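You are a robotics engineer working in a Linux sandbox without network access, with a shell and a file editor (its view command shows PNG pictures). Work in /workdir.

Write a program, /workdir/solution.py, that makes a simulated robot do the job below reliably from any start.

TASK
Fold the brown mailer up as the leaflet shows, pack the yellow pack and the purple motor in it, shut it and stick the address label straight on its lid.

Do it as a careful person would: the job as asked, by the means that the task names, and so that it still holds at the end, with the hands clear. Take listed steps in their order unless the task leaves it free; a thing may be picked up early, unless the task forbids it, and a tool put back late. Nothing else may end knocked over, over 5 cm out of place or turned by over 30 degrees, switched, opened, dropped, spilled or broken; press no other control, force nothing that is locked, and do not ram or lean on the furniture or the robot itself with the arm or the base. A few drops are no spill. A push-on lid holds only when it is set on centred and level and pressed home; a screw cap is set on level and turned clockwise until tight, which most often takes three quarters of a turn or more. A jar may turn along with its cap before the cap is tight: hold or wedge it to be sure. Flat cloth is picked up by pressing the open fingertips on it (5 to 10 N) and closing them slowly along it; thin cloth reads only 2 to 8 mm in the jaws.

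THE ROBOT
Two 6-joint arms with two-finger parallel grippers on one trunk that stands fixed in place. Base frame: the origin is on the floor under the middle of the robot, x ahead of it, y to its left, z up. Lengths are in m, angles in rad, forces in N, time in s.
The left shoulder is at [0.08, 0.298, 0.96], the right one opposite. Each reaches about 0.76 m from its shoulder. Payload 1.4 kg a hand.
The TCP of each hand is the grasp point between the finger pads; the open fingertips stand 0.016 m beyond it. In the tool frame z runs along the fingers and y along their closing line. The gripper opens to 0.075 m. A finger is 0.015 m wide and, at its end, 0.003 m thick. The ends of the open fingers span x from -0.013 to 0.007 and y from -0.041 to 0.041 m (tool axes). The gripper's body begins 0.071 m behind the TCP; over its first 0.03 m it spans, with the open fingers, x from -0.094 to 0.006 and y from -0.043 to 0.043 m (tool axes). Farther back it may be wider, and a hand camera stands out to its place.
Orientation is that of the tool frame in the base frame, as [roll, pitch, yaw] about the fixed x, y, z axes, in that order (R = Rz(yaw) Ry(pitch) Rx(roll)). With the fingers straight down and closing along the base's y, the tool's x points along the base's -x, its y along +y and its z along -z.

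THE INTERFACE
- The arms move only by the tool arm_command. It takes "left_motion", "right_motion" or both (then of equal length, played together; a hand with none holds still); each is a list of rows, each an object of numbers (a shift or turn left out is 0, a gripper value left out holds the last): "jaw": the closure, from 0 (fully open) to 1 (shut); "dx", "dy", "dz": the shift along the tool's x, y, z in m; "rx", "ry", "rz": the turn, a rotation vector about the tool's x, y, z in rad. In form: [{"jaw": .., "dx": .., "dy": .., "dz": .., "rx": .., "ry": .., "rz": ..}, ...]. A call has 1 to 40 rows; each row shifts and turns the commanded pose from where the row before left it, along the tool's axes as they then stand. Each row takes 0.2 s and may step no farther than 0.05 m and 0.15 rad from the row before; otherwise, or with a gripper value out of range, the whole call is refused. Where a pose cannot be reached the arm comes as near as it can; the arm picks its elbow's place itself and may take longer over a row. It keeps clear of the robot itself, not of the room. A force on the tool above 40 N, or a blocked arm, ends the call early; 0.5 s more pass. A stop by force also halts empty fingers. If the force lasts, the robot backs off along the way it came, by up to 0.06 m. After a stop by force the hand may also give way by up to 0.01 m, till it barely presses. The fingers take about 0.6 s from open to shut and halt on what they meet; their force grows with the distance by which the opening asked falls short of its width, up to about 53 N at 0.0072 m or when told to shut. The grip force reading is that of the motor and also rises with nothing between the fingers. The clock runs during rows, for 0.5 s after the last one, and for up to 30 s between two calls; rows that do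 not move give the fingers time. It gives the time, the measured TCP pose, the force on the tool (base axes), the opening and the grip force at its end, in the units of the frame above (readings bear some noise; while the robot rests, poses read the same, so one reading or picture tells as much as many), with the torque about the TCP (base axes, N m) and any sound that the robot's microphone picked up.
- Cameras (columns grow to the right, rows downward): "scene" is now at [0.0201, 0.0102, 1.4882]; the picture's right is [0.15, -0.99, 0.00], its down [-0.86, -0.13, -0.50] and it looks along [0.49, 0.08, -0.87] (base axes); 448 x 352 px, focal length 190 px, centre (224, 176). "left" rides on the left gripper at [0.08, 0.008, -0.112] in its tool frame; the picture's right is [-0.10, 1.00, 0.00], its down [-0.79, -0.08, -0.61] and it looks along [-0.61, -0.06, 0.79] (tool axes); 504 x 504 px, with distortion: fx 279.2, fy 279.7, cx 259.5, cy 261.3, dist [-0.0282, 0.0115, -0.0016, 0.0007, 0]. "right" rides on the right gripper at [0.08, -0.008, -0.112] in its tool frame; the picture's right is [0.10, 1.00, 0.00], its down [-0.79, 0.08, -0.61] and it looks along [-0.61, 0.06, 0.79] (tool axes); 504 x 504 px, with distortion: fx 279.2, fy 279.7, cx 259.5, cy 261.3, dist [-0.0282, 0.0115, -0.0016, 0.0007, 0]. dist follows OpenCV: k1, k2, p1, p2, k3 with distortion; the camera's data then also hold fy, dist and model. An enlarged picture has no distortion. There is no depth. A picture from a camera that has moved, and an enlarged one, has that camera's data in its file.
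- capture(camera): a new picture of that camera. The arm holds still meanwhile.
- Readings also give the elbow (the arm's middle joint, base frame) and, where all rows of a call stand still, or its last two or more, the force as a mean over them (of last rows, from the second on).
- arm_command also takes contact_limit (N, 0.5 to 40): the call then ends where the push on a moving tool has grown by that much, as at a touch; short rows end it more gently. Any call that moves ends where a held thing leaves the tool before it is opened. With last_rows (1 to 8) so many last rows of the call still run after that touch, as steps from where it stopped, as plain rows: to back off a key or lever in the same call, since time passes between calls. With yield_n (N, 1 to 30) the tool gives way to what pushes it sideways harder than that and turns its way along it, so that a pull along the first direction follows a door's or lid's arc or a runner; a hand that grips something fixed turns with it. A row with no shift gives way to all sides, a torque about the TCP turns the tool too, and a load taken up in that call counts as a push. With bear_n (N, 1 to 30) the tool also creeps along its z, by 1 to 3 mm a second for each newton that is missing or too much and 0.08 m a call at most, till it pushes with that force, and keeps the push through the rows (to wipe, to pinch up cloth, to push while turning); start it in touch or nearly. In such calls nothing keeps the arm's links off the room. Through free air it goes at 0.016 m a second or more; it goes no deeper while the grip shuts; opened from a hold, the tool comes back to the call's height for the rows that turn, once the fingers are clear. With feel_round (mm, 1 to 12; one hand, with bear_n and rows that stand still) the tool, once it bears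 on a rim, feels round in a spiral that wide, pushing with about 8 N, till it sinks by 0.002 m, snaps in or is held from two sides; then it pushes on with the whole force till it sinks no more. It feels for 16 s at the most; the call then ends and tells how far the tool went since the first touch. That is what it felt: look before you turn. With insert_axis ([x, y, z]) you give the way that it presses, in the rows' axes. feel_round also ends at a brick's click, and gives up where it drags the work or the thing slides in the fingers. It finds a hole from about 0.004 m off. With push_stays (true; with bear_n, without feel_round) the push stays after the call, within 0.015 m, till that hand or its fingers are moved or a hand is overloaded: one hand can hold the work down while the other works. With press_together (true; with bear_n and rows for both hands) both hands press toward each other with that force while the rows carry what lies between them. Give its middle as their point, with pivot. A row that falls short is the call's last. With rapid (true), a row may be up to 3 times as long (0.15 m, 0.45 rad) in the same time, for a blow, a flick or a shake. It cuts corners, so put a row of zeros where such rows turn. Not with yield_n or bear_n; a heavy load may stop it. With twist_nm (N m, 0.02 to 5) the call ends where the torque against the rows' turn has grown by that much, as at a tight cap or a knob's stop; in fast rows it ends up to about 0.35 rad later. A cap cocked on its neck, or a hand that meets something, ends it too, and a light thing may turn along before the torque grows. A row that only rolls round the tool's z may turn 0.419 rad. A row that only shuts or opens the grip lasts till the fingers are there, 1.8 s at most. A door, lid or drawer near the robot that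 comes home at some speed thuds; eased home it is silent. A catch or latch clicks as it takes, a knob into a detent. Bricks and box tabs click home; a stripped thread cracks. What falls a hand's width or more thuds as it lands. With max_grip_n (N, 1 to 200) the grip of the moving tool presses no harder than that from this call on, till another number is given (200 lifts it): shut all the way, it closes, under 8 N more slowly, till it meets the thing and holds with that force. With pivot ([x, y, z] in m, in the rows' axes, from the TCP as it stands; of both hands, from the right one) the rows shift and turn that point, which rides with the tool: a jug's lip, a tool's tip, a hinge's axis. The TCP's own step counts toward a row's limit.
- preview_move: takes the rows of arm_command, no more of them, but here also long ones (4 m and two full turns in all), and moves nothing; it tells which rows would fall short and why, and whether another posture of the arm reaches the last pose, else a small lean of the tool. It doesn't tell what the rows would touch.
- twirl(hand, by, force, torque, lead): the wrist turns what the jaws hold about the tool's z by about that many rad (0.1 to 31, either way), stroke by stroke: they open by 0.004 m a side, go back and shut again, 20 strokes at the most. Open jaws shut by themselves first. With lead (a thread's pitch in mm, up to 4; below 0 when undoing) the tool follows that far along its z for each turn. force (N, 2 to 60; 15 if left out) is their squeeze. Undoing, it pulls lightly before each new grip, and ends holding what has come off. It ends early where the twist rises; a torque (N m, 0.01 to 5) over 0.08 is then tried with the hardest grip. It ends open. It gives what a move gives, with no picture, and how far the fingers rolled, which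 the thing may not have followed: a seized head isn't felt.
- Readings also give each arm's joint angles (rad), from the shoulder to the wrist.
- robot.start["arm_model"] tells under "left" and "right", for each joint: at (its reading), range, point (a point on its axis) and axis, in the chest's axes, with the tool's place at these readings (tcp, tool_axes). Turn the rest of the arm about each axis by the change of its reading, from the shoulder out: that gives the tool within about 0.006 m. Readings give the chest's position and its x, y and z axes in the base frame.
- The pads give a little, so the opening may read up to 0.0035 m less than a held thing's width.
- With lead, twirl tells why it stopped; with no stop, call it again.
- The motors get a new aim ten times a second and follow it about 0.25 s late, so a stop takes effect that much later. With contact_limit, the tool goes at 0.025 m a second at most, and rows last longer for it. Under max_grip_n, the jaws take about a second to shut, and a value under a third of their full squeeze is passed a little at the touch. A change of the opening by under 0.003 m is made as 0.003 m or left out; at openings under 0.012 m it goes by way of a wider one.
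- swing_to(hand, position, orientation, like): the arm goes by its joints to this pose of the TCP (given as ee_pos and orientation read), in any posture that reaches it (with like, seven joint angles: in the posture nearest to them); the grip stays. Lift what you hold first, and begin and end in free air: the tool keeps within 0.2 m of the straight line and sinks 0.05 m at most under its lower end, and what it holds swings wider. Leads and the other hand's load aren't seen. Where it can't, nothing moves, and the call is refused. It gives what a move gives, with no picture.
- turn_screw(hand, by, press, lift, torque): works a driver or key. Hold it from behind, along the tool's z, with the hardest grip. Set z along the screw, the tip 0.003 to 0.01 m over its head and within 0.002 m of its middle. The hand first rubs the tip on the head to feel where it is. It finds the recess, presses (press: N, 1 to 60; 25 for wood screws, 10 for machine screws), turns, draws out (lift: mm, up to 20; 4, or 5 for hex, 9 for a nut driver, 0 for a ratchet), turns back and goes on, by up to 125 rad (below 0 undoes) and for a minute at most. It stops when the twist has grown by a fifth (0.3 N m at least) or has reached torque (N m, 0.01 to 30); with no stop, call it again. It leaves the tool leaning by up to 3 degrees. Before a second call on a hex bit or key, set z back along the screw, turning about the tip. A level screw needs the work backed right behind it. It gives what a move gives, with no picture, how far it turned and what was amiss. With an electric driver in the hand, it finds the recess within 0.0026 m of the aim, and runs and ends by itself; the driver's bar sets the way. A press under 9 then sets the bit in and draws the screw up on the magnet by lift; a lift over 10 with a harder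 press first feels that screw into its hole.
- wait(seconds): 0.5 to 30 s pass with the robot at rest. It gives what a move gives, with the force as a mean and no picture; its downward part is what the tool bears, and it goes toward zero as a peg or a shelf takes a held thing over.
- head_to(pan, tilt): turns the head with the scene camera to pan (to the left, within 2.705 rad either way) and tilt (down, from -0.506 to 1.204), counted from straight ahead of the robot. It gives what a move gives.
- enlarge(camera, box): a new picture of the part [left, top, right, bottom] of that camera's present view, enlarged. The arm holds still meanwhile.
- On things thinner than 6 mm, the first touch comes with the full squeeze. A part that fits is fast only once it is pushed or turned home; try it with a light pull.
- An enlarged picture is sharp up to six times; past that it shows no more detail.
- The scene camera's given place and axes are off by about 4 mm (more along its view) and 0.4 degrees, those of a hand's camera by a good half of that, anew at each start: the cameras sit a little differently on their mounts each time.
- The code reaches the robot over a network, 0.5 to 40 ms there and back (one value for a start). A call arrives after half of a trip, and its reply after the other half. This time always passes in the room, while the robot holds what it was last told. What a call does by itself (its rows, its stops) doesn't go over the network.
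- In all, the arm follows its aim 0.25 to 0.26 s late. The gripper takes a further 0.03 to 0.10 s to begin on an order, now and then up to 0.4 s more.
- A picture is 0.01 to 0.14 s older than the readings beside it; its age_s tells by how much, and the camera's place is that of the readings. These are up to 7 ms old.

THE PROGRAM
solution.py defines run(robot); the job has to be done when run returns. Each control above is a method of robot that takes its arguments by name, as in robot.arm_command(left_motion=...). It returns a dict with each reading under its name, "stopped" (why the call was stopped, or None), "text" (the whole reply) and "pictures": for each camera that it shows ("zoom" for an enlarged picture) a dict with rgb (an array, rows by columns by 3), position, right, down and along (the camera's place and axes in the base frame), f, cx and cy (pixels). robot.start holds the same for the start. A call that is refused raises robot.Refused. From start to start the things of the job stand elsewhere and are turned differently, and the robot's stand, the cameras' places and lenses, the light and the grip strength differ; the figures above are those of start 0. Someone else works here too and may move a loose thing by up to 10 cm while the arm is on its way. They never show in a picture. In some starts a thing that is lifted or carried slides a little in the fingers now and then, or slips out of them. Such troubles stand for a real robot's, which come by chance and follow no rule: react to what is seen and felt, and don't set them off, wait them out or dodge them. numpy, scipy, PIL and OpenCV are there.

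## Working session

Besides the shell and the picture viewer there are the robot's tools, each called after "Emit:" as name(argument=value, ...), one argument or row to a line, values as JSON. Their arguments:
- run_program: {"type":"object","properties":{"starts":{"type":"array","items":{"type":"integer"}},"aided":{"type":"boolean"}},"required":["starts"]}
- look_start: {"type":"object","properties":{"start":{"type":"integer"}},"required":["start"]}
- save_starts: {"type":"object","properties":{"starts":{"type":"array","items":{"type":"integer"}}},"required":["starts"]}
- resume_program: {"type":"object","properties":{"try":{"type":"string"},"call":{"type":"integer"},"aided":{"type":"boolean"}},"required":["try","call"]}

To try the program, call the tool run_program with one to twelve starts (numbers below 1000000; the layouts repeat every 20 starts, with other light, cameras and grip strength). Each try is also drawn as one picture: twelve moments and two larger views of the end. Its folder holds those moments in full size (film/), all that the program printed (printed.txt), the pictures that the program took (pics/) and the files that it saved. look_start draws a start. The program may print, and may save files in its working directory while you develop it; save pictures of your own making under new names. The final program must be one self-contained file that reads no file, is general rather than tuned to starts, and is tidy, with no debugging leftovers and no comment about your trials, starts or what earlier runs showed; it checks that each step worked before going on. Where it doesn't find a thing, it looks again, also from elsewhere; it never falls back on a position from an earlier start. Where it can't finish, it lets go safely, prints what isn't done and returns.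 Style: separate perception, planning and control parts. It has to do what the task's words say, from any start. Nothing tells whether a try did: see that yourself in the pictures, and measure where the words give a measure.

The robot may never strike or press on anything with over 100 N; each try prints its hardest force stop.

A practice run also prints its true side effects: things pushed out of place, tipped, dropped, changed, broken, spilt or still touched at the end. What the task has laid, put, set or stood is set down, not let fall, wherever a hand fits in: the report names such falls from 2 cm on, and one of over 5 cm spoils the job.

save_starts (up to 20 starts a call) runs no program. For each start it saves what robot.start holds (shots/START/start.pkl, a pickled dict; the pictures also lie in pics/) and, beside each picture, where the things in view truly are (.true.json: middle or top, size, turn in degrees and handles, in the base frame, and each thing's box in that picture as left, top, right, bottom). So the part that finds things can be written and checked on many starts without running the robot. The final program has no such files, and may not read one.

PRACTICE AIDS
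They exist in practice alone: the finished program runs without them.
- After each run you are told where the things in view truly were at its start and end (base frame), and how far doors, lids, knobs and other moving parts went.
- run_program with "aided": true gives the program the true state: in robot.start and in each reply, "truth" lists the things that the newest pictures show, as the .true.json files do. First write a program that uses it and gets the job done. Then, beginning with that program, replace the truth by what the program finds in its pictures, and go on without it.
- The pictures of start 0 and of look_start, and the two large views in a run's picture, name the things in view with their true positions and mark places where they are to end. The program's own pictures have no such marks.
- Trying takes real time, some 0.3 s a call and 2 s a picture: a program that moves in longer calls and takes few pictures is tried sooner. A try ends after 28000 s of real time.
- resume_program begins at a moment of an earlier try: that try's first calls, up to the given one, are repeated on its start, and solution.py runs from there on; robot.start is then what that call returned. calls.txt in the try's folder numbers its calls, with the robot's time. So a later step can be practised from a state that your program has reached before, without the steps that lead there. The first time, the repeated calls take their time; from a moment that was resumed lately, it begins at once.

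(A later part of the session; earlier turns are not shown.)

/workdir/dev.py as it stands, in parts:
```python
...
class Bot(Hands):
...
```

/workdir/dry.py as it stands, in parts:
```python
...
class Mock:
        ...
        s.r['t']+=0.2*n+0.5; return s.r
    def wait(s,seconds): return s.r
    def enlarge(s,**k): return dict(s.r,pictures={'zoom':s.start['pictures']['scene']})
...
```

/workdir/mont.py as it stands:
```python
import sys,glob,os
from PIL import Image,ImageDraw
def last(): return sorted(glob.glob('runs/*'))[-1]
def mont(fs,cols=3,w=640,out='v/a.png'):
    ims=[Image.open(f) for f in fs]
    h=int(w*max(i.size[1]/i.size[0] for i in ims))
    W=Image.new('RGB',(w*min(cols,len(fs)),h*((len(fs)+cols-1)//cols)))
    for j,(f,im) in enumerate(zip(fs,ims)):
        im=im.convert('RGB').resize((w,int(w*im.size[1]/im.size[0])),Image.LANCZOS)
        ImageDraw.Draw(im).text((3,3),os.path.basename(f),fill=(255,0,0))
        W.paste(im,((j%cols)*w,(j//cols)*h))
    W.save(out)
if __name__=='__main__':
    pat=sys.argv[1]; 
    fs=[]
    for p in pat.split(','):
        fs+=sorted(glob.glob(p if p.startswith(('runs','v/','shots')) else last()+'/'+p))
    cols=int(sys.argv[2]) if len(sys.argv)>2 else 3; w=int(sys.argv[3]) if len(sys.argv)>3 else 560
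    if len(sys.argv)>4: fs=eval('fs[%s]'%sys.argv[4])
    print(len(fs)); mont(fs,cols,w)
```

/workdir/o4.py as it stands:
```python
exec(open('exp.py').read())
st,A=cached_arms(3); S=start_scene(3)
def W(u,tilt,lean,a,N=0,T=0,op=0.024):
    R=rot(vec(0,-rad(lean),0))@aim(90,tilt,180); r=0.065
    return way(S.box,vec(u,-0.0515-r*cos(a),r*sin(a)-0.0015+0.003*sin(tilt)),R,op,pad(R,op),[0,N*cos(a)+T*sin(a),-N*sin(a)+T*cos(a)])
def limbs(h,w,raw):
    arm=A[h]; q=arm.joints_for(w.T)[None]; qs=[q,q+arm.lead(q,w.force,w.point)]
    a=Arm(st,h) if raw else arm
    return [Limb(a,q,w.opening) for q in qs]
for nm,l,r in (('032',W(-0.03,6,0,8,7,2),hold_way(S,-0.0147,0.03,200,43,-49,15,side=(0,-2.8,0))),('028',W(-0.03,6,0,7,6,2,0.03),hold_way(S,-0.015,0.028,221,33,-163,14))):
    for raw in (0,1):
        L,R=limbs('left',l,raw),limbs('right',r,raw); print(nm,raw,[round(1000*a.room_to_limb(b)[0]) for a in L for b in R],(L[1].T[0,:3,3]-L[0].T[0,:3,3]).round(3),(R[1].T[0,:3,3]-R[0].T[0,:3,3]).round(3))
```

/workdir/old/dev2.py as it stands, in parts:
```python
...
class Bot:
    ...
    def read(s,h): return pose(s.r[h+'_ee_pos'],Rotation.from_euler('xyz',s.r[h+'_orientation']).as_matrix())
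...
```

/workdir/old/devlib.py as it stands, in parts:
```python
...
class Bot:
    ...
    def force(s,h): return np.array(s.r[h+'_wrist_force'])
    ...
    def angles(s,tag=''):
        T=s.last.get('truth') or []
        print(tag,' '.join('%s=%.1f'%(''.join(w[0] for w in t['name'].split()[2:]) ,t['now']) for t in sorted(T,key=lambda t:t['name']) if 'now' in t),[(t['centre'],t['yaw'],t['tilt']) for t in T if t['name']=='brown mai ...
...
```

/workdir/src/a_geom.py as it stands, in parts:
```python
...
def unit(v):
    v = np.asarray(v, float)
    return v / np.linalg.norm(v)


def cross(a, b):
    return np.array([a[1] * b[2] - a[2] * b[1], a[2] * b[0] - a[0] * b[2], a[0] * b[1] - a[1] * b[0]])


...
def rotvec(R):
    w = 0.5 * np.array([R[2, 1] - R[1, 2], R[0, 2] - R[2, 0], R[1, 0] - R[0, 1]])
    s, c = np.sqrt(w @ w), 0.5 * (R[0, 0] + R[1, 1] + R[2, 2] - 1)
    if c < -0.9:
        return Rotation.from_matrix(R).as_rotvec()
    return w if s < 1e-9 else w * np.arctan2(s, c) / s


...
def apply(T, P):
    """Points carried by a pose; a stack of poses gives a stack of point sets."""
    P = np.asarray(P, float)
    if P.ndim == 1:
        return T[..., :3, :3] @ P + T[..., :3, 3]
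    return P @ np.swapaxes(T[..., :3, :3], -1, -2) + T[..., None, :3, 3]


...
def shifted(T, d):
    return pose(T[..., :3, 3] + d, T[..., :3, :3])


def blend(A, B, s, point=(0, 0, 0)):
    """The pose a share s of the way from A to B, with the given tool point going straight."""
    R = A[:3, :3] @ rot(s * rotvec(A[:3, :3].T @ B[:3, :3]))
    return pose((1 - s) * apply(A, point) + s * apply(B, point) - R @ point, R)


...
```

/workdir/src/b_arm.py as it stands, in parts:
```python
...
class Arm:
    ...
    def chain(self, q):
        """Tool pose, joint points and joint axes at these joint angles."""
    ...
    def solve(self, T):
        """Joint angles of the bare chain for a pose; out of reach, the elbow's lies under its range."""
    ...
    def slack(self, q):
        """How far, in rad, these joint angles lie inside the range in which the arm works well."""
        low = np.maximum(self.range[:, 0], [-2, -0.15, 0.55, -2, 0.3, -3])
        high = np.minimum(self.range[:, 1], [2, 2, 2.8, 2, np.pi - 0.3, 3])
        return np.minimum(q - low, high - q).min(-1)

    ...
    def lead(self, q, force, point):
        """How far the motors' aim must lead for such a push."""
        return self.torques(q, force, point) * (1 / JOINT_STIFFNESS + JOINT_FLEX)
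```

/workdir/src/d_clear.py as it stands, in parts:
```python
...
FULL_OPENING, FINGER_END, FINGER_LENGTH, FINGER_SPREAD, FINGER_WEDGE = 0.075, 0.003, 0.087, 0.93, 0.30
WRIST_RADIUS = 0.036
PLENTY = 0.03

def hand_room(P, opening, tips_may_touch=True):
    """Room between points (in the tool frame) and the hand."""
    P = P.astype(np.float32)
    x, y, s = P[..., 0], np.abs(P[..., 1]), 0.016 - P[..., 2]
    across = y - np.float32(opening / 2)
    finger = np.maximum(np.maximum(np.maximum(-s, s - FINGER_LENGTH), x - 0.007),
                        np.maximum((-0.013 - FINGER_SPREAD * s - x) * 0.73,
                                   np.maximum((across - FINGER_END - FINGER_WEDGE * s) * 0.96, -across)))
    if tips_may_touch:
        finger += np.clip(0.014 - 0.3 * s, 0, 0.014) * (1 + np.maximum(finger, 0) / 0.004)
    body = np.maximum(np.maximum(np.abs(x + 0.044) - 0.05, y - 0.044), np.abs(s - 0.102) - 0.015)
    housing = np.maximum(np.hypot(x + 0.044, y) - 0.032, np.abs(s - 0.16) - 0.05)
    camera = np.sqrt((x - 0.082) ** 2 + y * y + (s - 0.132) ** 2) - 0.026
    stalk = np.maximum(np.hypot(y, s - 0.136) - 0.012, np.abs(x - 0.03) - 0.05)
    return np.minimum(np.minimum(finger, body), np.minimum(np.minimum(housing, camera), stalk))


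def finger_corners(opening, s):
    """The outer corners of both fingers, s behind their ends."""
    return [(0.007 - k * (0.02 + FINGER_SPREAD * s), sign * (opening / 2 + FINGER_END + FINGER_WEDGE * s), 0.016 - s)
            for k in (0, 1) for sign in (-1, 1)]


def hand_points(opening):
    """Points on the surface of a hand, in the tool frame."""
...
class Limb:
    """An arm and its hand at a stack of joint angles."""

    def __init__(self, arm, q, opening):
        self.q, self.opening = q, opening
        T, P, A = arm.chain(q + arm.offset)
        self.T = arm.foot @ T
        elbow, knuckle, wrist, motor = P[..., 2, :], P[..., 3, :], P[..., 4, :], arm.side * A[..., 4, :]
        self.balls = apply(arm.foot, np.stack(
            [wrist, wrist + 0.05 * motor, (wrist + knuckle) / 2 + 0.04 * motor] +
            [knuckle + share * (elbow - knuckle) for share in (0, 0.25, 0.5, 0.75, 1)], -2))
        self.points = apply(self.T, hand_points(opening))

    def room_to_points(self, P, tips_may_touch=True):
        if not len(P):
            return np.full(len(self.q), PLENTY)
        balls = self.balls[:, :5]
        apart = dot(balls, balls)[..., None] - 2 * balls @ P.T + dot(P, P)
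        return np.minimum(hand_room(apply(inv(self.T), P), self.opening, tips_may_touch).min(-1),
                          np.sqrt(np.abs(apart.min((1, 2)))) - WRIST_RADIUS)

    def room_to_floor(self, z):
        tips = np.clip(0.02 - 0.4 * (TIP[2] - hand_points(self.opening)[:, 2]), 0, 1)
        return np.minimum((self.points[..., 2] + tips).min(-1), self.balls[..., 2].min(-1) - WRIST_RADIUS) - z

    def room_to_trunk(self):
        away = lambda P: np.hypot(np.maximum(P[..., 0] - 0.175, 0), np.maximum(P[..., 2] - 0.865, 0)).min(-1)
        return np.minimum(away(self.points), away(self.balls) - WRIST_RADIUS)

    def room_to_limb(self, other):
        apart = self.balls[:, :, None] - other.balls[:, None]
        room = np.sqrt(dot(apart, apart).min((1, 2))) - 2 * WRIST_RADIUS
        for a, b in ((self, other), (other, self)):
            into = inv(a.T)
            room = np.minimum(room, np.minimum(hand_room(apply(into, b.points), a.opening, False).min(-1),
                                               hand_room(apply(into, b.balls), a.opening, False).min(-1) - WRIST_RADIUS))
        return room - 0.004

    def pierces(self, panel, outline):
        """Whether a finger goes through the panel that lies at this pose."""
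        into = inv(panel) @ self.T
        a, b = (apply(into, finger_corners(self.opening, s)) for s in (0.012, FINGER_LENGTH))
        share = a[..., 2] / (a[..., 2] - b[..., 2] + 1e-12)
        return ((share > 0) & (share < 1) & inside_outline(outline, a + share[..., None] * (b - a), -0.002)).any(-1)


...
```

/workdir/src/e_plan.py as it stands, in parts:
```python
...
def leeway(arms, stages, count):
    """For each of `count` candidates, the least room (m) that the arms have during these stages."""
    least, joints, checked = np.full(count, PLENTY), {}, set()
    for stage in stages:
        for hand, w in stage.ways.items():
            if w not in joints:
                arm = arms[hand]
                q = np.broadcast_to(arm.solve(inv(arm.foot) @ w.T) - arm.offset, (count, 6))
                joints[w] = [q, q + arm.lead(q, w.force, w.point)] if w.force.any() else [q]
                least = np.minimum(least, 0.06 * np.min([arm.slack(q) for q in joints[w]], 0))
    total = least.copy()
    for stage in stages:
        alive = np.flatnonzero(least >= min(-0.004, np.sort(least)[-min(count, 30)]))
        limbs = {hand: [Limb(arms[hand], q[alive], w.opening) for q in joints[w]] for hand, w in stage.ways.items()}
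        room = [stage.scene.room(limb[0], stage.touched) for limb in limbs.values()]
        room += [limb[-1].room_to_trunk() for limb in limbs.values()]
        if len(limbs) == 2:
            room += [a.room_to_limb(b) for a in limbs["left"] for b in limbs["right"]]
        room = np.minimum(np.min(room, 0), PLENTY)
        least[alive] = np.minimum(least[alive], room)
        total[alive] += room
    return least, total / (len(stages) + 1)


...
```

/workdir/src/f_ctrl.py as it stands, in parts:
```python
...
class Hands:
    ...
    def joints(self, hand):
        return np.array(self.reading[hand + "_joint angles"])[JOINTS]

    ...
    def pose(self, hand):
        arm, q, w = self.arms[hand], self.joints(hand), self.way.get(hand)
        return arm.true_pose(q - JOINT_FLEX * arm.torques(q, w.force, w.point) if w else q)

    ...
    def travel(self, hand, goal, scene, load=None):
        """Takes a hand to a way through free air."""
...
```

```bash
cd /workdir && cat >> o4.py <<'E'
    a,b=L[1],R[1]
    for x,y,t in((a,b,'left hand vs right'),(b,a,'right hand vs left')):
        c=hand_room(apply(inv(x.T),y.points),x.opening,False)[0]; d=hand_room(apply(inv(x.T),y.balls),x.opening,False)[0]-WRIST_RADIUS
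        print(t,hand_points(y.opening)[c.argmin()],c.min(),apply(inv(x.T),y.points)[0,c.argmin()],d.round(3))
    print((np.linalg.norm(a.balls[0][:,None]-b.balls[0][None],axis=-1)-2*WRIST_RADIUS).min())
E
python3 o4.py; python3 mont.py 'runs/028_start3/pics/*zoom.png,runs/031_start3/pics/02*left.png' 2 640
```

```text
032 0 [33, 41, 29, 18] [ 0.046 -0.013  0.017] [-0.03  -0.038 -0.069]
032 1 [35, 38, 34, 20] [ 0.046 -0.012  0.018] [-0.031 -0.037 -0.07 ]
left hand vs right [ 0.006  0.044 -0.071] 0.036227044 [-0.0388  0.0477  0.0328] [0.072 0.114 0.119 0.098 0.05  0.024 0.053 0.089]
right hand vs left [-0.013  0.015  0.016] 0.038792565 [ 0.0161  0.0828 -0.0508] [0.105 0.096 0.127 0.144 0.204 0.265 0.325 0.385]
0.02455049066693743
028 0 [58, 45, 41, 29] [ 0.04  -0.011  0.015] [-0.01  -0.034 -0.069]
028 1 [55, 45, 39, 28] [ 0.04  -0.011  0.016] [-0.011 -0.033 -0.069]
left hand vs right [ 0.006 -0.044 -0.071] 0.04821899 [-0.0475  0.0623  0.0357] [0.08  0.119 0.129 0.113 0.062 0.032 0.051 0.083]
right hand vs left [-0.0316  0.024  -0.004 ] 0.04351519 [ 0.0434 -0.0875 -0.0737] [0.083 0.098 0.111 0.13  0.165 0.222 0.271 0.296]
0.03472972172945506
1
```

View /workdir/v/a.png

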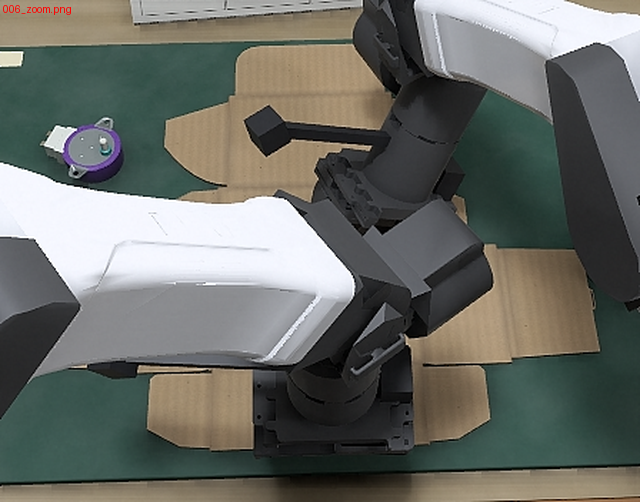

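```bash
cd /workdir && cp solution.py old/scoop_test.py && cat > solution.py <<'E'
exec(open('/workdir/dev.py').read())
def run(robot):
    b=Bot(robot,3); S=b.S; rng=np.random.default_rng(1); out=[]; A=Arm(robot.start,'left')
    def probe(T0,Tm,T1,tag,jaw):
        qs=A.solve(np.array([blend(Tm,T1,s) for s in np.linspace(0,1,8)]))
        if A.slack(qs).min()<0.03: return 0
        rows=[]; P=T0
        for T in [Tm]+[blend(Tm,T1,s) for s in np.linspace(0,1,26)[1:]]:
            D=inv(P)@T; rows.append(dict(zip(['dx','dy','dz','rx','ry','rz'],np.r_[D[:3,3],rotvec(D[:3,:3])].tolist()))); P=T
        try: t=robot.preview_move(left_motion=rows)['text']
        except robot.Refused as e: t='REF '+str(e)
        out.append((b.joints('right'),jaw,Tm,T1,t)); return 1
    b.travel('left',Way(pose([0.3,0.42,0.96],DOWN),0.02),S)
    for (p,R) in (((-0.02,0.03,0.03),aim(200,43,-49)),((-0.015,0.03,0.03),aim(221,33,-163)),((-0.03,-0.1,0.03),aim(100,25,0)),((0.0,0,0.03),aim(180,10,-90))):
        b.travel('right',way(S.box,p,R,0.02),S); T0=b.commanded['left']; n=0
        while n<220:
            T1=way(S.box,rng.uniform([-0.04,-0.17,-0.03],[0.16,0.1,0.12]),aim(rng.uniform(-90,200),rng.uniform(0,50),rng.uniform(-230,-10))).T
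            n+=probe(T0,shifted(T1,0.25*unit([rng.uniform(-0.5,0.5),1,0])),T1,'arm',0.02)
    b.travel('right',Way(pose([0.25,-0.5,0.95],DOWN),0.02),S); n=0
    while n<300:
        T1=pose(rng.uniform([0.12,-0.1,0.72],[0.25,0.3,0.85]),S.box[:3,:3]@aim(rng.uniform(0,360),rng.uniform(0,50),rng.uniform(0,360)))
        n+=probe(T0,shifted(T1,[0.25,0,0]),T1,'trunk',0.02)
    pickle.dump(out,open('guard.pkl','wb'))
E
sed -i 's/^    def wait(s,seconds)/    def preview_move(s,**k): return dict(text="")\n    def wait(s,seconds)/' dry.py; time python3 dry.py 3 | tail -3
```

```text
dry ok t=20
real	0m2.811s
user	0m2.932s
sys	0m0.068s
```

Emit:
run_program(
  starts=[3],
  aided=true,
)

```text
start 3: the program ran to its end; ended at 34 s after 1186 calls; force stops 0; side effects: none; picture: runs/033_start3/film.png
truly, at the start (base frame, m): brown mailer middle [0.415, -0.01, 0.75], turned -90.0 degrees; yellow pack middle [0.58, 0.354, 0.762], turned -41.0 degrees; brown mailer inside top [0.419, -0.01, 0.752], turned -90.0 degrees; purple motor middle [0.569, 0.187, 0.767], turned 68.0 degrees; address label middle [0.418, -0.325, 0.824], turned -90.0 degrees; brown mailer left inner wall middle [0.415, 0.177, 0.75], turned to -0.0 degrees (shut 90.0, open 0.0); brown mailer left wall top middle [0.415, 0.142, 0.75], turned to -0.0 degrees (shut 90.0, open 0.0); brown mailer right front ear middle [0.332, -0.113, 0.75], turned to -0.0 degrees (shut 90.0, open 0.0); brown mailer left front ear middle [0.332, 0.093, 0.75], turned to -0.0 degrees (shut 90.0, open 0.0); brown mailer left outer wall middle [0.415, 0.106, 0.75], turned to -0.0 degrees (shut 90.0, open 0.0); brown mailer right wall top middle [0.415, -0.162, 0.75], turned to -0.0 degrees (shut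 90.0, open 0.0); brown mailer right outer wall middle [0.415, -0.126, 0.75], turned to 0.0 degrees (shut 90.0, open 0.0); brown mailer right inner wall middle [0.415, -0.197, 0.75], turned to -0.0 degrees (shut 90.0, open 0.0); brown mailer front wall middle [0.331, -0.01, 0.75], turned to 0.0 degrees (shut 90.0, open 0.0); brown mailer left back ear middle [0.498, 0.093, 0.75], turned to 0.0 degrees (shut 90.0, open 0.0); brown mailer right back ear middle [0.498, -0.113, 0.75], turned to 0.0 degrees (shut 90.0, open 0.0)
truly, at the end (base frame, m): brown mailer middle [0.415, -0.01, 0.75], turned -90.0 degrees; yellow pack middle [0.58, 0.354, 0.762], turned -41.0 degrees; brown mailer inside top [0.419, -0.01, 0.752], turned -90.0 degrees; purple motor middle [0.569, 0.187, 0.767], turned 68.0 degrees; address label middle [0.418, -0.325, 0.824], turned -90.0 degrees; label feeder middle [0.461, -0.325, 0.786], turned -90.0 degrees; brown mailer left inner wall middle [0.415, 0.177, 0.75], turned to -0.0 degrees (shut 90.0, open 0.0); brown mailer left wall top middle [0.415, 0.142, 0.75], turned to -0.0 degrees (shut 90.0, open 0.0); brown mailer left front ear middle [0.332, 0.093, 0.75], turned to -0.0 degrees (shut 90.0, open 0.0); brown mailer left outer wall middle [0.415, 0.106, 0.75], turned to -0.0 degrees (shut 90.0, open 0.0); brown mailer right inner wall middle [0.415, -0.197, 0.75], turned to -0.0 degrees (shut 90.0, open 0.0); brown mailer right wall top middle [0.415, -0.162, 0.75], turned to -0.0 degrees (shut 90.0, open 0.0); brown mailer left back ear middle [0.498, 0.093, 0.75], turned to 0.0 degrees (shut 90.0, open 0.0); model lighthouse middle [0.59, -0.76, 0.866], turned -90.0 degrees; brown mailer right front ear middle [0.332, -0.113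, 0.75], turned to -0.0 degrees (shut 90.0, open 0.0)
truly, parts that move: brown mailer left inner wall turns from 90 (shut) to 0 (open) degrees: -0 at the start, -0 to -0 on the way, -0 at the end; brown mailer left wall top turns from 90 (shut) to 0 (open) degrees: -0 at the start, -0 to -0 on the way, -0 at the end; brown mailer right front ear turns from 90 (shut) to 0 (open) degrees: -0 at the start, -0 to -0 on the way, -0 at the end; brown mailer left front ear turns from 90 (shut) to 0 (open) degrees: -0 at the start, -0 to -0 on the way, -0 at the end; brown mailer left outer wall turns from 90 (shut) to 0 (open) degrees: -0 at the start, -0 to -0 on the way, -0 at the end; brown mailer right wall top turns from 90 (shut) to 0 (open) degrees: -0 at the start, -0 to -0 on the way, -0 at the end; brown mailer right outer wall turns from 90 (shut) to 0 (open) degrees: 0 at the start, 0 to 0 on the way, 0 at the end; brown mailer right inner wall turns from 90 (shut) to 0 (open) degrees: -0 at the start, -0 to -0 on the way, -0 at the end
```

```bash
cd /workdir && cat > t6.py <<'E'
exec(open('dev.py').read())
import re
st=pickle.load(open('shots/3/start.pkl','rb')); ARM={h:Arm(st,h) for h in HANDS}
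D=[(q,0.075*(1-j),a,b,t) for q,j,a,b,t in pickle.load(open('runs/027_start3/guard.pkl','rb'))]+pickle.load(open('runs/033_start3/guard.pkl','rb'))
C=[];F=[];TR=[]
for qr,op,Tm,T1,t in D:
    m=re.search(r'\(row (\d+): the arm would meet (the other arm|the robot.s body); short by ([\d.]+)',t)
    if m and int(m[1])>=3:
        s=(int(m[1])-1)/25-float(m[3])/0.25; q=ARM['left'].solve(blend(Tm,T1,s))
        (C if 'other' in m[2] else TR).append((q,qr,op))
    elif 'short' not in t and qr[0]>0.2: F.append((ARM['left'].solve(T1),qr,op))
print(len(C),len(F),len(TR))
def frames(h,q):
    T,P,A=ARM[h].chain(q); e,k,w=P[:,2],P[:,3],P[:,4]; ac=A[:,1]; f=(k-e)/FOREARM; a=(w-k)/WRIST
    return T,pose(k,np.stack([a,ac*ARM[h].side,np.cross(a,ac)],-1)),pose(k,np.stack([-f,ac*ARM[h].side,np.cross(f,ac)],-1))
x0=np.array([[.074,0,0,.033],[.074,0,.05,.033],[.037,0,.04,.033],[0,0,0,.036],[.05,0,.01,.036],[.1,0,.02,.04],[.15,0,.03,.04],[.2,0,.04,.04],[.252,0,0,.05]]); NW=3
def prep(L):
    ql,qr,op=map(np.array,zip(*L)); Fl,Fr=frames('left',ql),frames('right',qr); hh=np.zeros(len(L))
    for o in set(op):
        i=op==o; hp=hand_points(o); hh[i]=np.minimum(hand_room(apply(inv(Fl[0][i])@Fr[0][i],hp),o,False).min(1),hand_room(apply(inv(Fr[0][i])@Fl[0][i],hp),o,False).min(1))
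    return Fl,Fr,hh,op
def gap(x,G,parts=False):
    x=x.reshape(-1,4); Fl,Fr,hh,op=G; bl,br=[np.concatenate([apply(f[1],x[:NW,:3]),apply(f[2],x[NW:,:3])],1) for f in (Fl,Fr)]
    g=[hh,(np.linalg.norm(bl[:,:,None]-br[:,None],axis=-1)-x[:,3]-x[:,3:]).min((1,2)),(hand_room(apply(inv(Fl[0]),br),0.03,False)-x[:,3]).min(1),(hand_room(apply(inv(Fr[0]),bl),0.03,False)-x[:,3]).min(1)]
    return np.array(g) if parts else np.min(g,0)
GC,GF=prep(C),prep(F); pc=lambda g: np.percentile(1000*g,[0,5,25,50,75,90,97,100]).round(0)
print(pc(gap(x0,GC)))
def res(x):
    g=gap(x,GC); return np.r_[np.where(g>0,3*g,g),np.minimum(gap(x,GF),0),0.3*(x-x0.ravel())]
from scipy.optimize import approx_fprime
r=least_squares(res,x0.ravel(),jac=lambda x: approx_fprime(x,res,5e-4),max_nfev=40); print(r.x.reshape(-1,4).round(3)); g=gap(r.x,GC,True); print(pc(g.min(0)),np.bincount(g.argmin(0))); print([pc(g.min(0)[g.argmin(0)==k]) for k in range(4)])
x=r.x.reshape(-1,4); q=np.array([t[0] for t in TR]); f=frames('left',q); bl=np.concatenate([apply(f[1],x[:NW,:3]),apply(f[2],x[NW:,:3])],1); hp=apply(f[0],hand_points(0.02))
away=lambda P: np.hypot(np.maximum(P[...,0]-0.175,0),np.maximum(P[...,2]-0.865,0))
gh,gb=away(hp).min(1),(away(bl)-x[:,3]).min(1); print('trunk',pc(np.minimum(gh,gb)),pc(gh[gh<gb]))
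i=away(hp).argmin(1); Pn=hp[np.arange(len(i)),i][gh<gb]; print(Pn[np.argsort(Pn[:,2])][::6].round(3))
E
python3 t6.py
```

```text
760 457 227
[-30. -18. -12.  -6.   4.  14.  24.  47.]
[[ 0.076 -0.002 -0.006  0.032]
 [ 0.069 -0.003  0.077  0.029]
 [ 0.031 -0.009  0.056  0.023]
 [-0.008 -0.001 -0.003  0.048]
 [ 0.038 -0.001  0.009  0.034]
 [ 0.088  0.015  0.028  0.052]
 [ 0.19  -0.026  0.01   0.034]
 [ 0.2    0.     0.04   0.04 ]
 [ 0.243  0.007  0.019  0.078]]
[-30. -18. -12.  -8.  -3.   1.   4.   9.] [414 179  68  99]
[array([-30., -19., -14., -10.,  -7.,  -2.,   1.,   5.]), array([-17., -12.,  -7.,  -3.,   0.,   3.,   5.,   8.]), array([-21., -19., -12.,  -7.,  -2.,   4.,   6.,   9.]), array([-23., -18., -12.,  -7.,  -2.,  -0.,   2.,   7.])]
trunk [-24. -17.   0.   0.   0.   0.   0.   6.] [0. 0. 0. 0. 0. 0. 0. 6.]
[[ 0.173  0.253  0.706]
 [ 0.172  0.024  0.752]
 [ 0.171  0.115  0.763]
 [ 0.157  0.266  0.776]
 [ 0.173  0.103  0.785]
 [ 0.163  0.228  0.792]
 [ 0.163 -0.016  0.795]
 [ 0.174  0.206  0.8  ]
 [ 0.168  0.098  0.805]
 [ 0.165  0.074  0.811]
 [ 0.174 -0.056  0.813]
 [ 0.173  0.295  0.814]
 [ 0.174  0.019  0.816]
 [ 0.168  0.008  0.818]
 [ 0.168  0.074  0.825]
 [ 0.167  0.092  0.828]
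 [ 0.171  0.205  0.832]
 [ 0.165 -0.059  0.834]
 [ 0.167  0.141  0.836]
 [ 0.171  0.139  0.839]
 [ 0.162  0.189  0.841]
 [ 0.173 -0.028  0.842]
 [ 0.162 -0.066  0.843]
 [ 0.171  0.218  0.844]
 [ 0.167  0.005  0.845]
 [ 0.167  0.102  0.846]
 [ 0.173 -0.093  0.849]
 [ 0.161 -0.079  0.852]
 [ 0.169 -0.12   0.853]
 [ 0.157  0.367  0.855]
 [ 0.162 -0.012  0.856]
 [ 0.162 -0.034  0.859]
 [ 0.155 -0.054  0.862]
 [ 0.166 -0.055  0.87 ]]
```

```bash
cd /workdir && python3 - <<'E'
s=open('src/d_clear.py').read()
s=s.replace("WRIST_RADIUS = 0.036\n","""# Balls that cover the wrist and the forearm: how far along the link from the knuckle, how far off it, radius.
WRIST_BALLS = np.array([(0.076, -0.004, 0.032), (0.069, 0.077, 0.03), (0.04, 0.045, 0.028)])
FOREARM_BALLS = np.array([(-0.005, 0, 0.046), (0.04, 0.012, 0.037), (0.088, 0.028, 0.052), (0.14, 0.03, 0.046),
                          (0.19, 0.02, 0.048), (0.243, 0.019, 0.072)])
BALL_RADIUS = np.r_[WRIST_BALLS[:, 2], FOREARM_BALLS[:, 2]]
TRUNK_FRONT, TRUNK_TOP = 0.17, 0.865
""")
a=s.index("        elbow, knuckle, wrist, motor ="); b=s.index("        self.points =")
s=s[:a]+'''        elbow, knuckle, wrist, across = P[:, 2], P[:, 3], P[:, 4], A[:, 1]
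        ahead, back = (wrist - knuckle) / WRIST, (elbow - knuckle) / FOREARM
        self.balls = apply(arm.foot, knuckle[:, None] + np.hstack([
            WRIST_BALLS[:, :2] @ np.stack([ahead, np.cross(ahead, across)], 1),
            FOREARM_BALLS[:, :2] @ np.stack([back, np.cross(across, back)], 1)]))
'''+s[b:]
s=s.replace("balls = self.balls[:, :5]","balls = self.balls")
s=s.replace("np.sqrt(np.abs(apart.min((1, 2)))) - WRIST_RADIUS)","(np.sqrt(np.abs(apart.min(-1))) - BALL_RADIUS).min(-1))")
s=s.replace("self.balls[..., 2].min(-1) - WRIST_RADIUS) - z","(self.balls[..., 2] - BALL_RADIUS).min(-1)) - z")
s=s.replace("np.maximum(P[..., 0] - 0.175, 0), np.maximum(P[..., 2] - 0.865, 0)).min(-1)","np.maximum(P[..., 0] - TRUNK_FRONT, 0), np.maximum(P[..., 2] - TRUNK_TOP, 0))")
s=s.replace("np.minimum(away(self.points), away(self.balls) - WRIST_RADIUS)","np.minimum(away(self.points).min(-1), (away(self.balls) - BALL_RADIUS)[:, :5].min(-1))")
a=s.index("        room = np.sqrt(dot(apart, apart).min((1, 2)))"); b=s.index("    def pierces")
s=s[:a]+'''        room = [(np.sqrt(dot(apart, apart)) - BALL_RADIUS - BALL_RADIUS[:, None]).min((1, 2))]
        for a, b in ((self, other), (other, self)):
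            into = inv(a.T)
            room += [hand_room(apply(into, b.points), a.opening, False).min(-1) + 0.004,
                     (hand_room(apply(into, b.balls), a.opening, False) - BALL_RADIUS).min(-1)]
        return np.min(room, 0) - 0.002

'''+s[b:]
s=s.replace("(-0.013 - FINGER_SPREAD * s - x)","(-0.01 - FINGER_SPREAD * s - x)").replace("k * (0.02 + FINGER_SPREAD * s)","k * (0.017 + FINGER_SPREAD * s)")
open('src/d_clear.py','w').write(s)
E
head -13 o4.py > o5.py; python3 o5.py; cp old/scoop_test.py solution.py; python3 dry.py 3
```

```text
032 0 [39, 26, 30, 5] [ 0.046 -0.013  0.017] [-0.03  -0.038 -0.069]
032 1 [41, 21, 26, -1] [ 0.046 -0.012  0.018] [-0.031 -0.037 -0.07 ]
028 0 [47, 28, 29, 12] [ 0.04  -0.011  0.015] [-0.01  -0.034 -0.069]
028 1 [40, 21, 23, 7] [ 0.04  -0.011  0.016] [-0.011 -0.033 -0.069]
u=-0.027 hu=-0.00301 hv=0.0304 hh=190 ht=48 hr=-83.3 0.017260637065602866
MARK  4 t=8
dry ok t=63
```

```bash
cd /workdir && python3 - <<'E'
s=open('src/d_clear.py').read()
s=s.replace('''    """An arm and its hand at a stack of joint angles."""

    def __init__(self, arm, q, opening):
        self.q, self.opening = q, opening
        T, P, A = arm.chain(q + arm.offset)
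        self.T = arm.foot @ T
''','''    """An arm and its hand at a stack of joint angles: where it truly is, or where the robot takes it to be."""

    def __init__(self, arm, q, opening, truly=True):
        self.q, self.opening = q, opening
        foot = arm.foot if truly else np.eye(4)
        T, P, A = arm.chain(q + arm.offset * truly)
        self.T = foot @ T
''').replace("self.balls = apply(arm.foot,","self.balls = apply(foot,")
open('src/d_clear.py','w').write(s)
s=open('src/e_plan.py').read()
s=s.replace("joints[w] = [q, q + arm.lead(q, w.force, w.point)] if w.force.any() else [q]","joints[w] = [q, q + arm.lead(q, w.force, w.point) if w.force.any() else q]")
s=s.replace("limbs = {hand: [Limb(arms[hand], q[alive], w.opening) for q in joints[w]] for hand, w in stage.ways.items()}","limbs = {hand: [Limb(arms[hand], q[alive], w.opening, truly) for q, truly in zip(joints[w], (True, False))]\n                 for hand, w in stage.ways.items()}")
s=s.replace('[a.room_to_limb(b) for a in limbs["left"] for b in limbs["right"]]','[a.room_to_limb(b) for a, b in zip(limbs["left"], limbs["right"])]')
s=s.replace("joints, checked = np.full(count, PLENTY), {}, set()","joints = np.full(count, PLENTY), {}")
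open('src/e_plan.py','w').write(s)
E
python3 dry.py 3
```

```text
u=-0.0492 hu=-0.0207 hv=0.0267 hh=191 ht=47 hr=-82.2 0.016141497526615686
MARK  4 t=8
dry ok t=63
```

Emit:
run_program(
  starts=[3],
  aided=true,
)

```text
start 3: the program ran to its end; ended at 65 s after 44 calls; force stops 0; side effects: motor mailer is still touched; picture: runs/034_start3/film.png
truly, at the start (base frame, m): brown mailer middle [0.415, -0.01, 0.75], turned -90.0 degrees; yellow pack middle [0.58, 0.354, 0.762], turned -41.0 degrees; brown mailer inside top [0.419, -0.01, 0.752], turned -90.0 degrees; purple motor middle [0.569, 0.187, 0.767], turned 68.0 degrees; address label middle [0.418, -0.325, 0.824], turned -90.0 degrees; brown mailer left inner wall middle [0.415, 0.177, 0.75], turned to -0.0 degrees (shut 90.0, open 0.0); brown mailer left wall top middle [0.415, 0.142, 0.75], turned to -0.0 degrees (shut 90.0, open 0.0); brown mailer right front ear middle [0.332, -0.113, 0.75], turned to -0.0 degrees (shut 90.0, open 0.0); brown mailer left front ear middle [0.332, 0.093, 0.75], turned to -0.0 degrees (shut 90.0, open 0.0); brown mailer left outer wall middle [0.415, 0.106, 0.75], turned to -0.0 degrees (shut 90.0, open 0.0); brown mailer right wall top middle [0.415, -0.162, 0.75], turned to -0.0 degrees (shut 90.0, open 0.0); brown mailer right outer wall middle [0.415, -0.126, 0.75], turned to 0.0 degrees (shut 90.0, open 0.0); brown mailer right inner wall middle [0.415, -0.197, 0.75], turned to -0.0 degrees (shut 90.0, open 0.0); brown mailer front wall middle [0.331, -0.01, 0.75], turned to 0.0 degrees (shut 90.0, open 0.0); brown mailer left back ear middle [0.498, 0.093, 0.75], turned to 0.0 degrees (shut 90.0, open 0.0); brown mailer right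 back ear middle [0.498, -0.113, 0.75], turned to 0.0 degrees (shut 90.0, open 0.0)
truly, at the end (base frame, m): brown mailer middle [0.418, -0.011, 0.75], turned -90.0 degrees; yellow pack middle [0.58, 0.354, 0.762], turned -41.0 degrees; brown mailer inside top [0.422, -0.011, 0.752], turned -90.0 degrees; purple motor middle [0.569, 0.187, 0.767], turned 68.0 degrees; parcel board middle [0.49, -0.01, 0.744], turned -90.0 degrees; brown mailer back wall middle [0.502, -0.012, 0.75], turned to 0.0 degrees (shut 90.0, open 0.0); brown mailer front wall middle [0.334, -0.011, 0.75], turned to 0.0 degrees (shut 90.0, open 0.0); brown mailer left front ear middle [0.336, 0.092, 0.75], turned to 0.0 degrees (shut 90.0, open 0.0); brown mailer left back ear middle [0.501, 0.091, 0.75], turned to 0.0 degrees (shut 90.0, open 0.0); brown mailer left outer wall middle [0.418, 0.105, 0.75], turned to 0.0 degrees (shut 90.0, open 0.0); brown mailer right back ear middle [0.5, -0.114, 0.75], turned to 0.0 degrees (shut 90.0, open 0.0); brown mailer right outer wall middle [0.417, -0.127, 0.75], turned to 0.0 degrees (shut 90.0, open 0.0); brown mailer lid middle [0.584, -0.012, 0.75], turned to -0.0 degrees (shut 90.0, open 0.0); brown mailer left wall top middle [0.418, 0.14, 0.75], turned to 0.0 degrees (shut 90.0, open 0.0); brown mailer right front ear middle [0.335, -0.114, 0.75], turned to 0.0 degrees (shut 90.0, open 0.0); brown mailer right wall top middle [0.417, -0.163, 0.75], turned to -0.0 degrees (shut 90.0, open 0.0)
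truly, parts that move: brown mailer left inner wall turns from 90 (shut) to 0 (open) degrees: -0 at the start, -0 to -0 on the way, -0 at the end; brown mailer left wall top turns from 90 (shut) to 0 (open) degrees: -0 at the start, -0 to -0 on the way, 0 at the end; brown mailer right front ear turns from 90 (shut) to 0 (open) degrees: -0 at the start, -0 to -0 on the way, 0 at the end; brown mailer left front ear turns from 90 (shut) to 0 (open) degrees: -0 at the start, -0 to -0 on the way, 0 at the end; brown mailer left outer wall turns from 90 (shut) to 0 (open) degrees: -0 at the start, -0 to -0 on the way, 0 at the end; brown mailer right wall top turns from 90 (shut) to 0 (open) degrees: -0 at the start, -0 to -0 on the way, -0 at the end; brown mailer right outer wall turns from 90 (shut) to 0 (open) degrees: 0 at the start, 0 to 0 on the way, 0 at the end; brown mailer right inner wall turns from 90 (shut) to 0 (open) degrees: -0 at the start, -0 to -0 on the way, -0 at the end
u=-0.0492 hu=-0.0207 hv=0.0267 hh=191 ht=47 hr=-82.2 0.016141497526615686
MARK  4 t=9
t6 lean0 N5 back=0 front=-0 | 415 -10 -90.0 t0 l err[-1, 2, 1] F[-1, -6, 2]
       back=0 front=0 | 415 -10 -90.0 t0 l err[7, 30, 7] F[0, -1, 0]
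t6 lean0 N7 back=0 front=-0 | 415 -10 -90.0 t0 l err[-2, 2, 1] F[-1, -6, 3]
       back=0 front=9 | 416 -10 -90.0 t0 l err[-2, 1, -2] F[2, -6, -3]
t6 lean22 N5 back=0 front=-0 | 416 -10 -90.0 t0 l err[-3, 1, 1] F[-1, -5, 3]
       back=0 front=9 | 416 -10 -90.0 t0 l err[-4, 1, -4] F[1, -5, -3]
t6 lean22 N7 back=0 front=0 | 416 -10 -90.0 t0 l err[-4, 1, 0] F[-3, -8, 2]
       back=0 front=10 | 416 -10 -90.0 t0 l err[-5, 1, -3] F[0, -4, -3]
t0 lean0 N5 back=0 front=-0 | 416 -11 -90.0 t0 l err[0, 9, 3] F[-3, -4, 4]
       back=0 front=0 | 416 -11 -90.0 t0 l err[11, 35, 9] F[2, 2, 0]
t0 lean0 N7 back=0 front=0 | 417 -11 -90.0 t0 l err[1, 9, 3] F[-2, -5, 0]
       back=0 front=0 | 417 -11 -90.0 t0 l err[14, 45, 9] F[0, 1, -1]
t15 lean0 N5 back=0 front=-0 | 417 -11 -90.0 t0 l err[-1, 1, 0] F[0, -5, 2]
       back=0 front=0 | 417 -11 -90.0 t0 l err[7, 25, 11] F[1, 0, -1]
t15 lean0 N7 back=0 front=0 | 417 -11 -90.0 t0 l err[-2, 2, 1] F[-1, -7, 1]
       back=0 front=11 | 417 -11 -90.0 t0 l err[-3, 1, -2] F[2, -6, -1]
t28 lean0 N5 back=0 front=0 | 417 -11 -90.0 t0 l err[-2, 1, 1] F[1, -4, 1]
       back=0 front=1 | 417 -11 -90.0 t0 l err[7, 26, 16] F[0, 1, -2]
t28 lean0 N7 back=0 front=0 | 418 -11 -90.0 t0 l err[0, 2, 1] F[-2, -6, 0]
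       back=0 front=0 | 418 -11 -90.0 t0 l err[6, 33, 19] F[-1, -1, 0]
  | 418 -11 -90.0 t0
```

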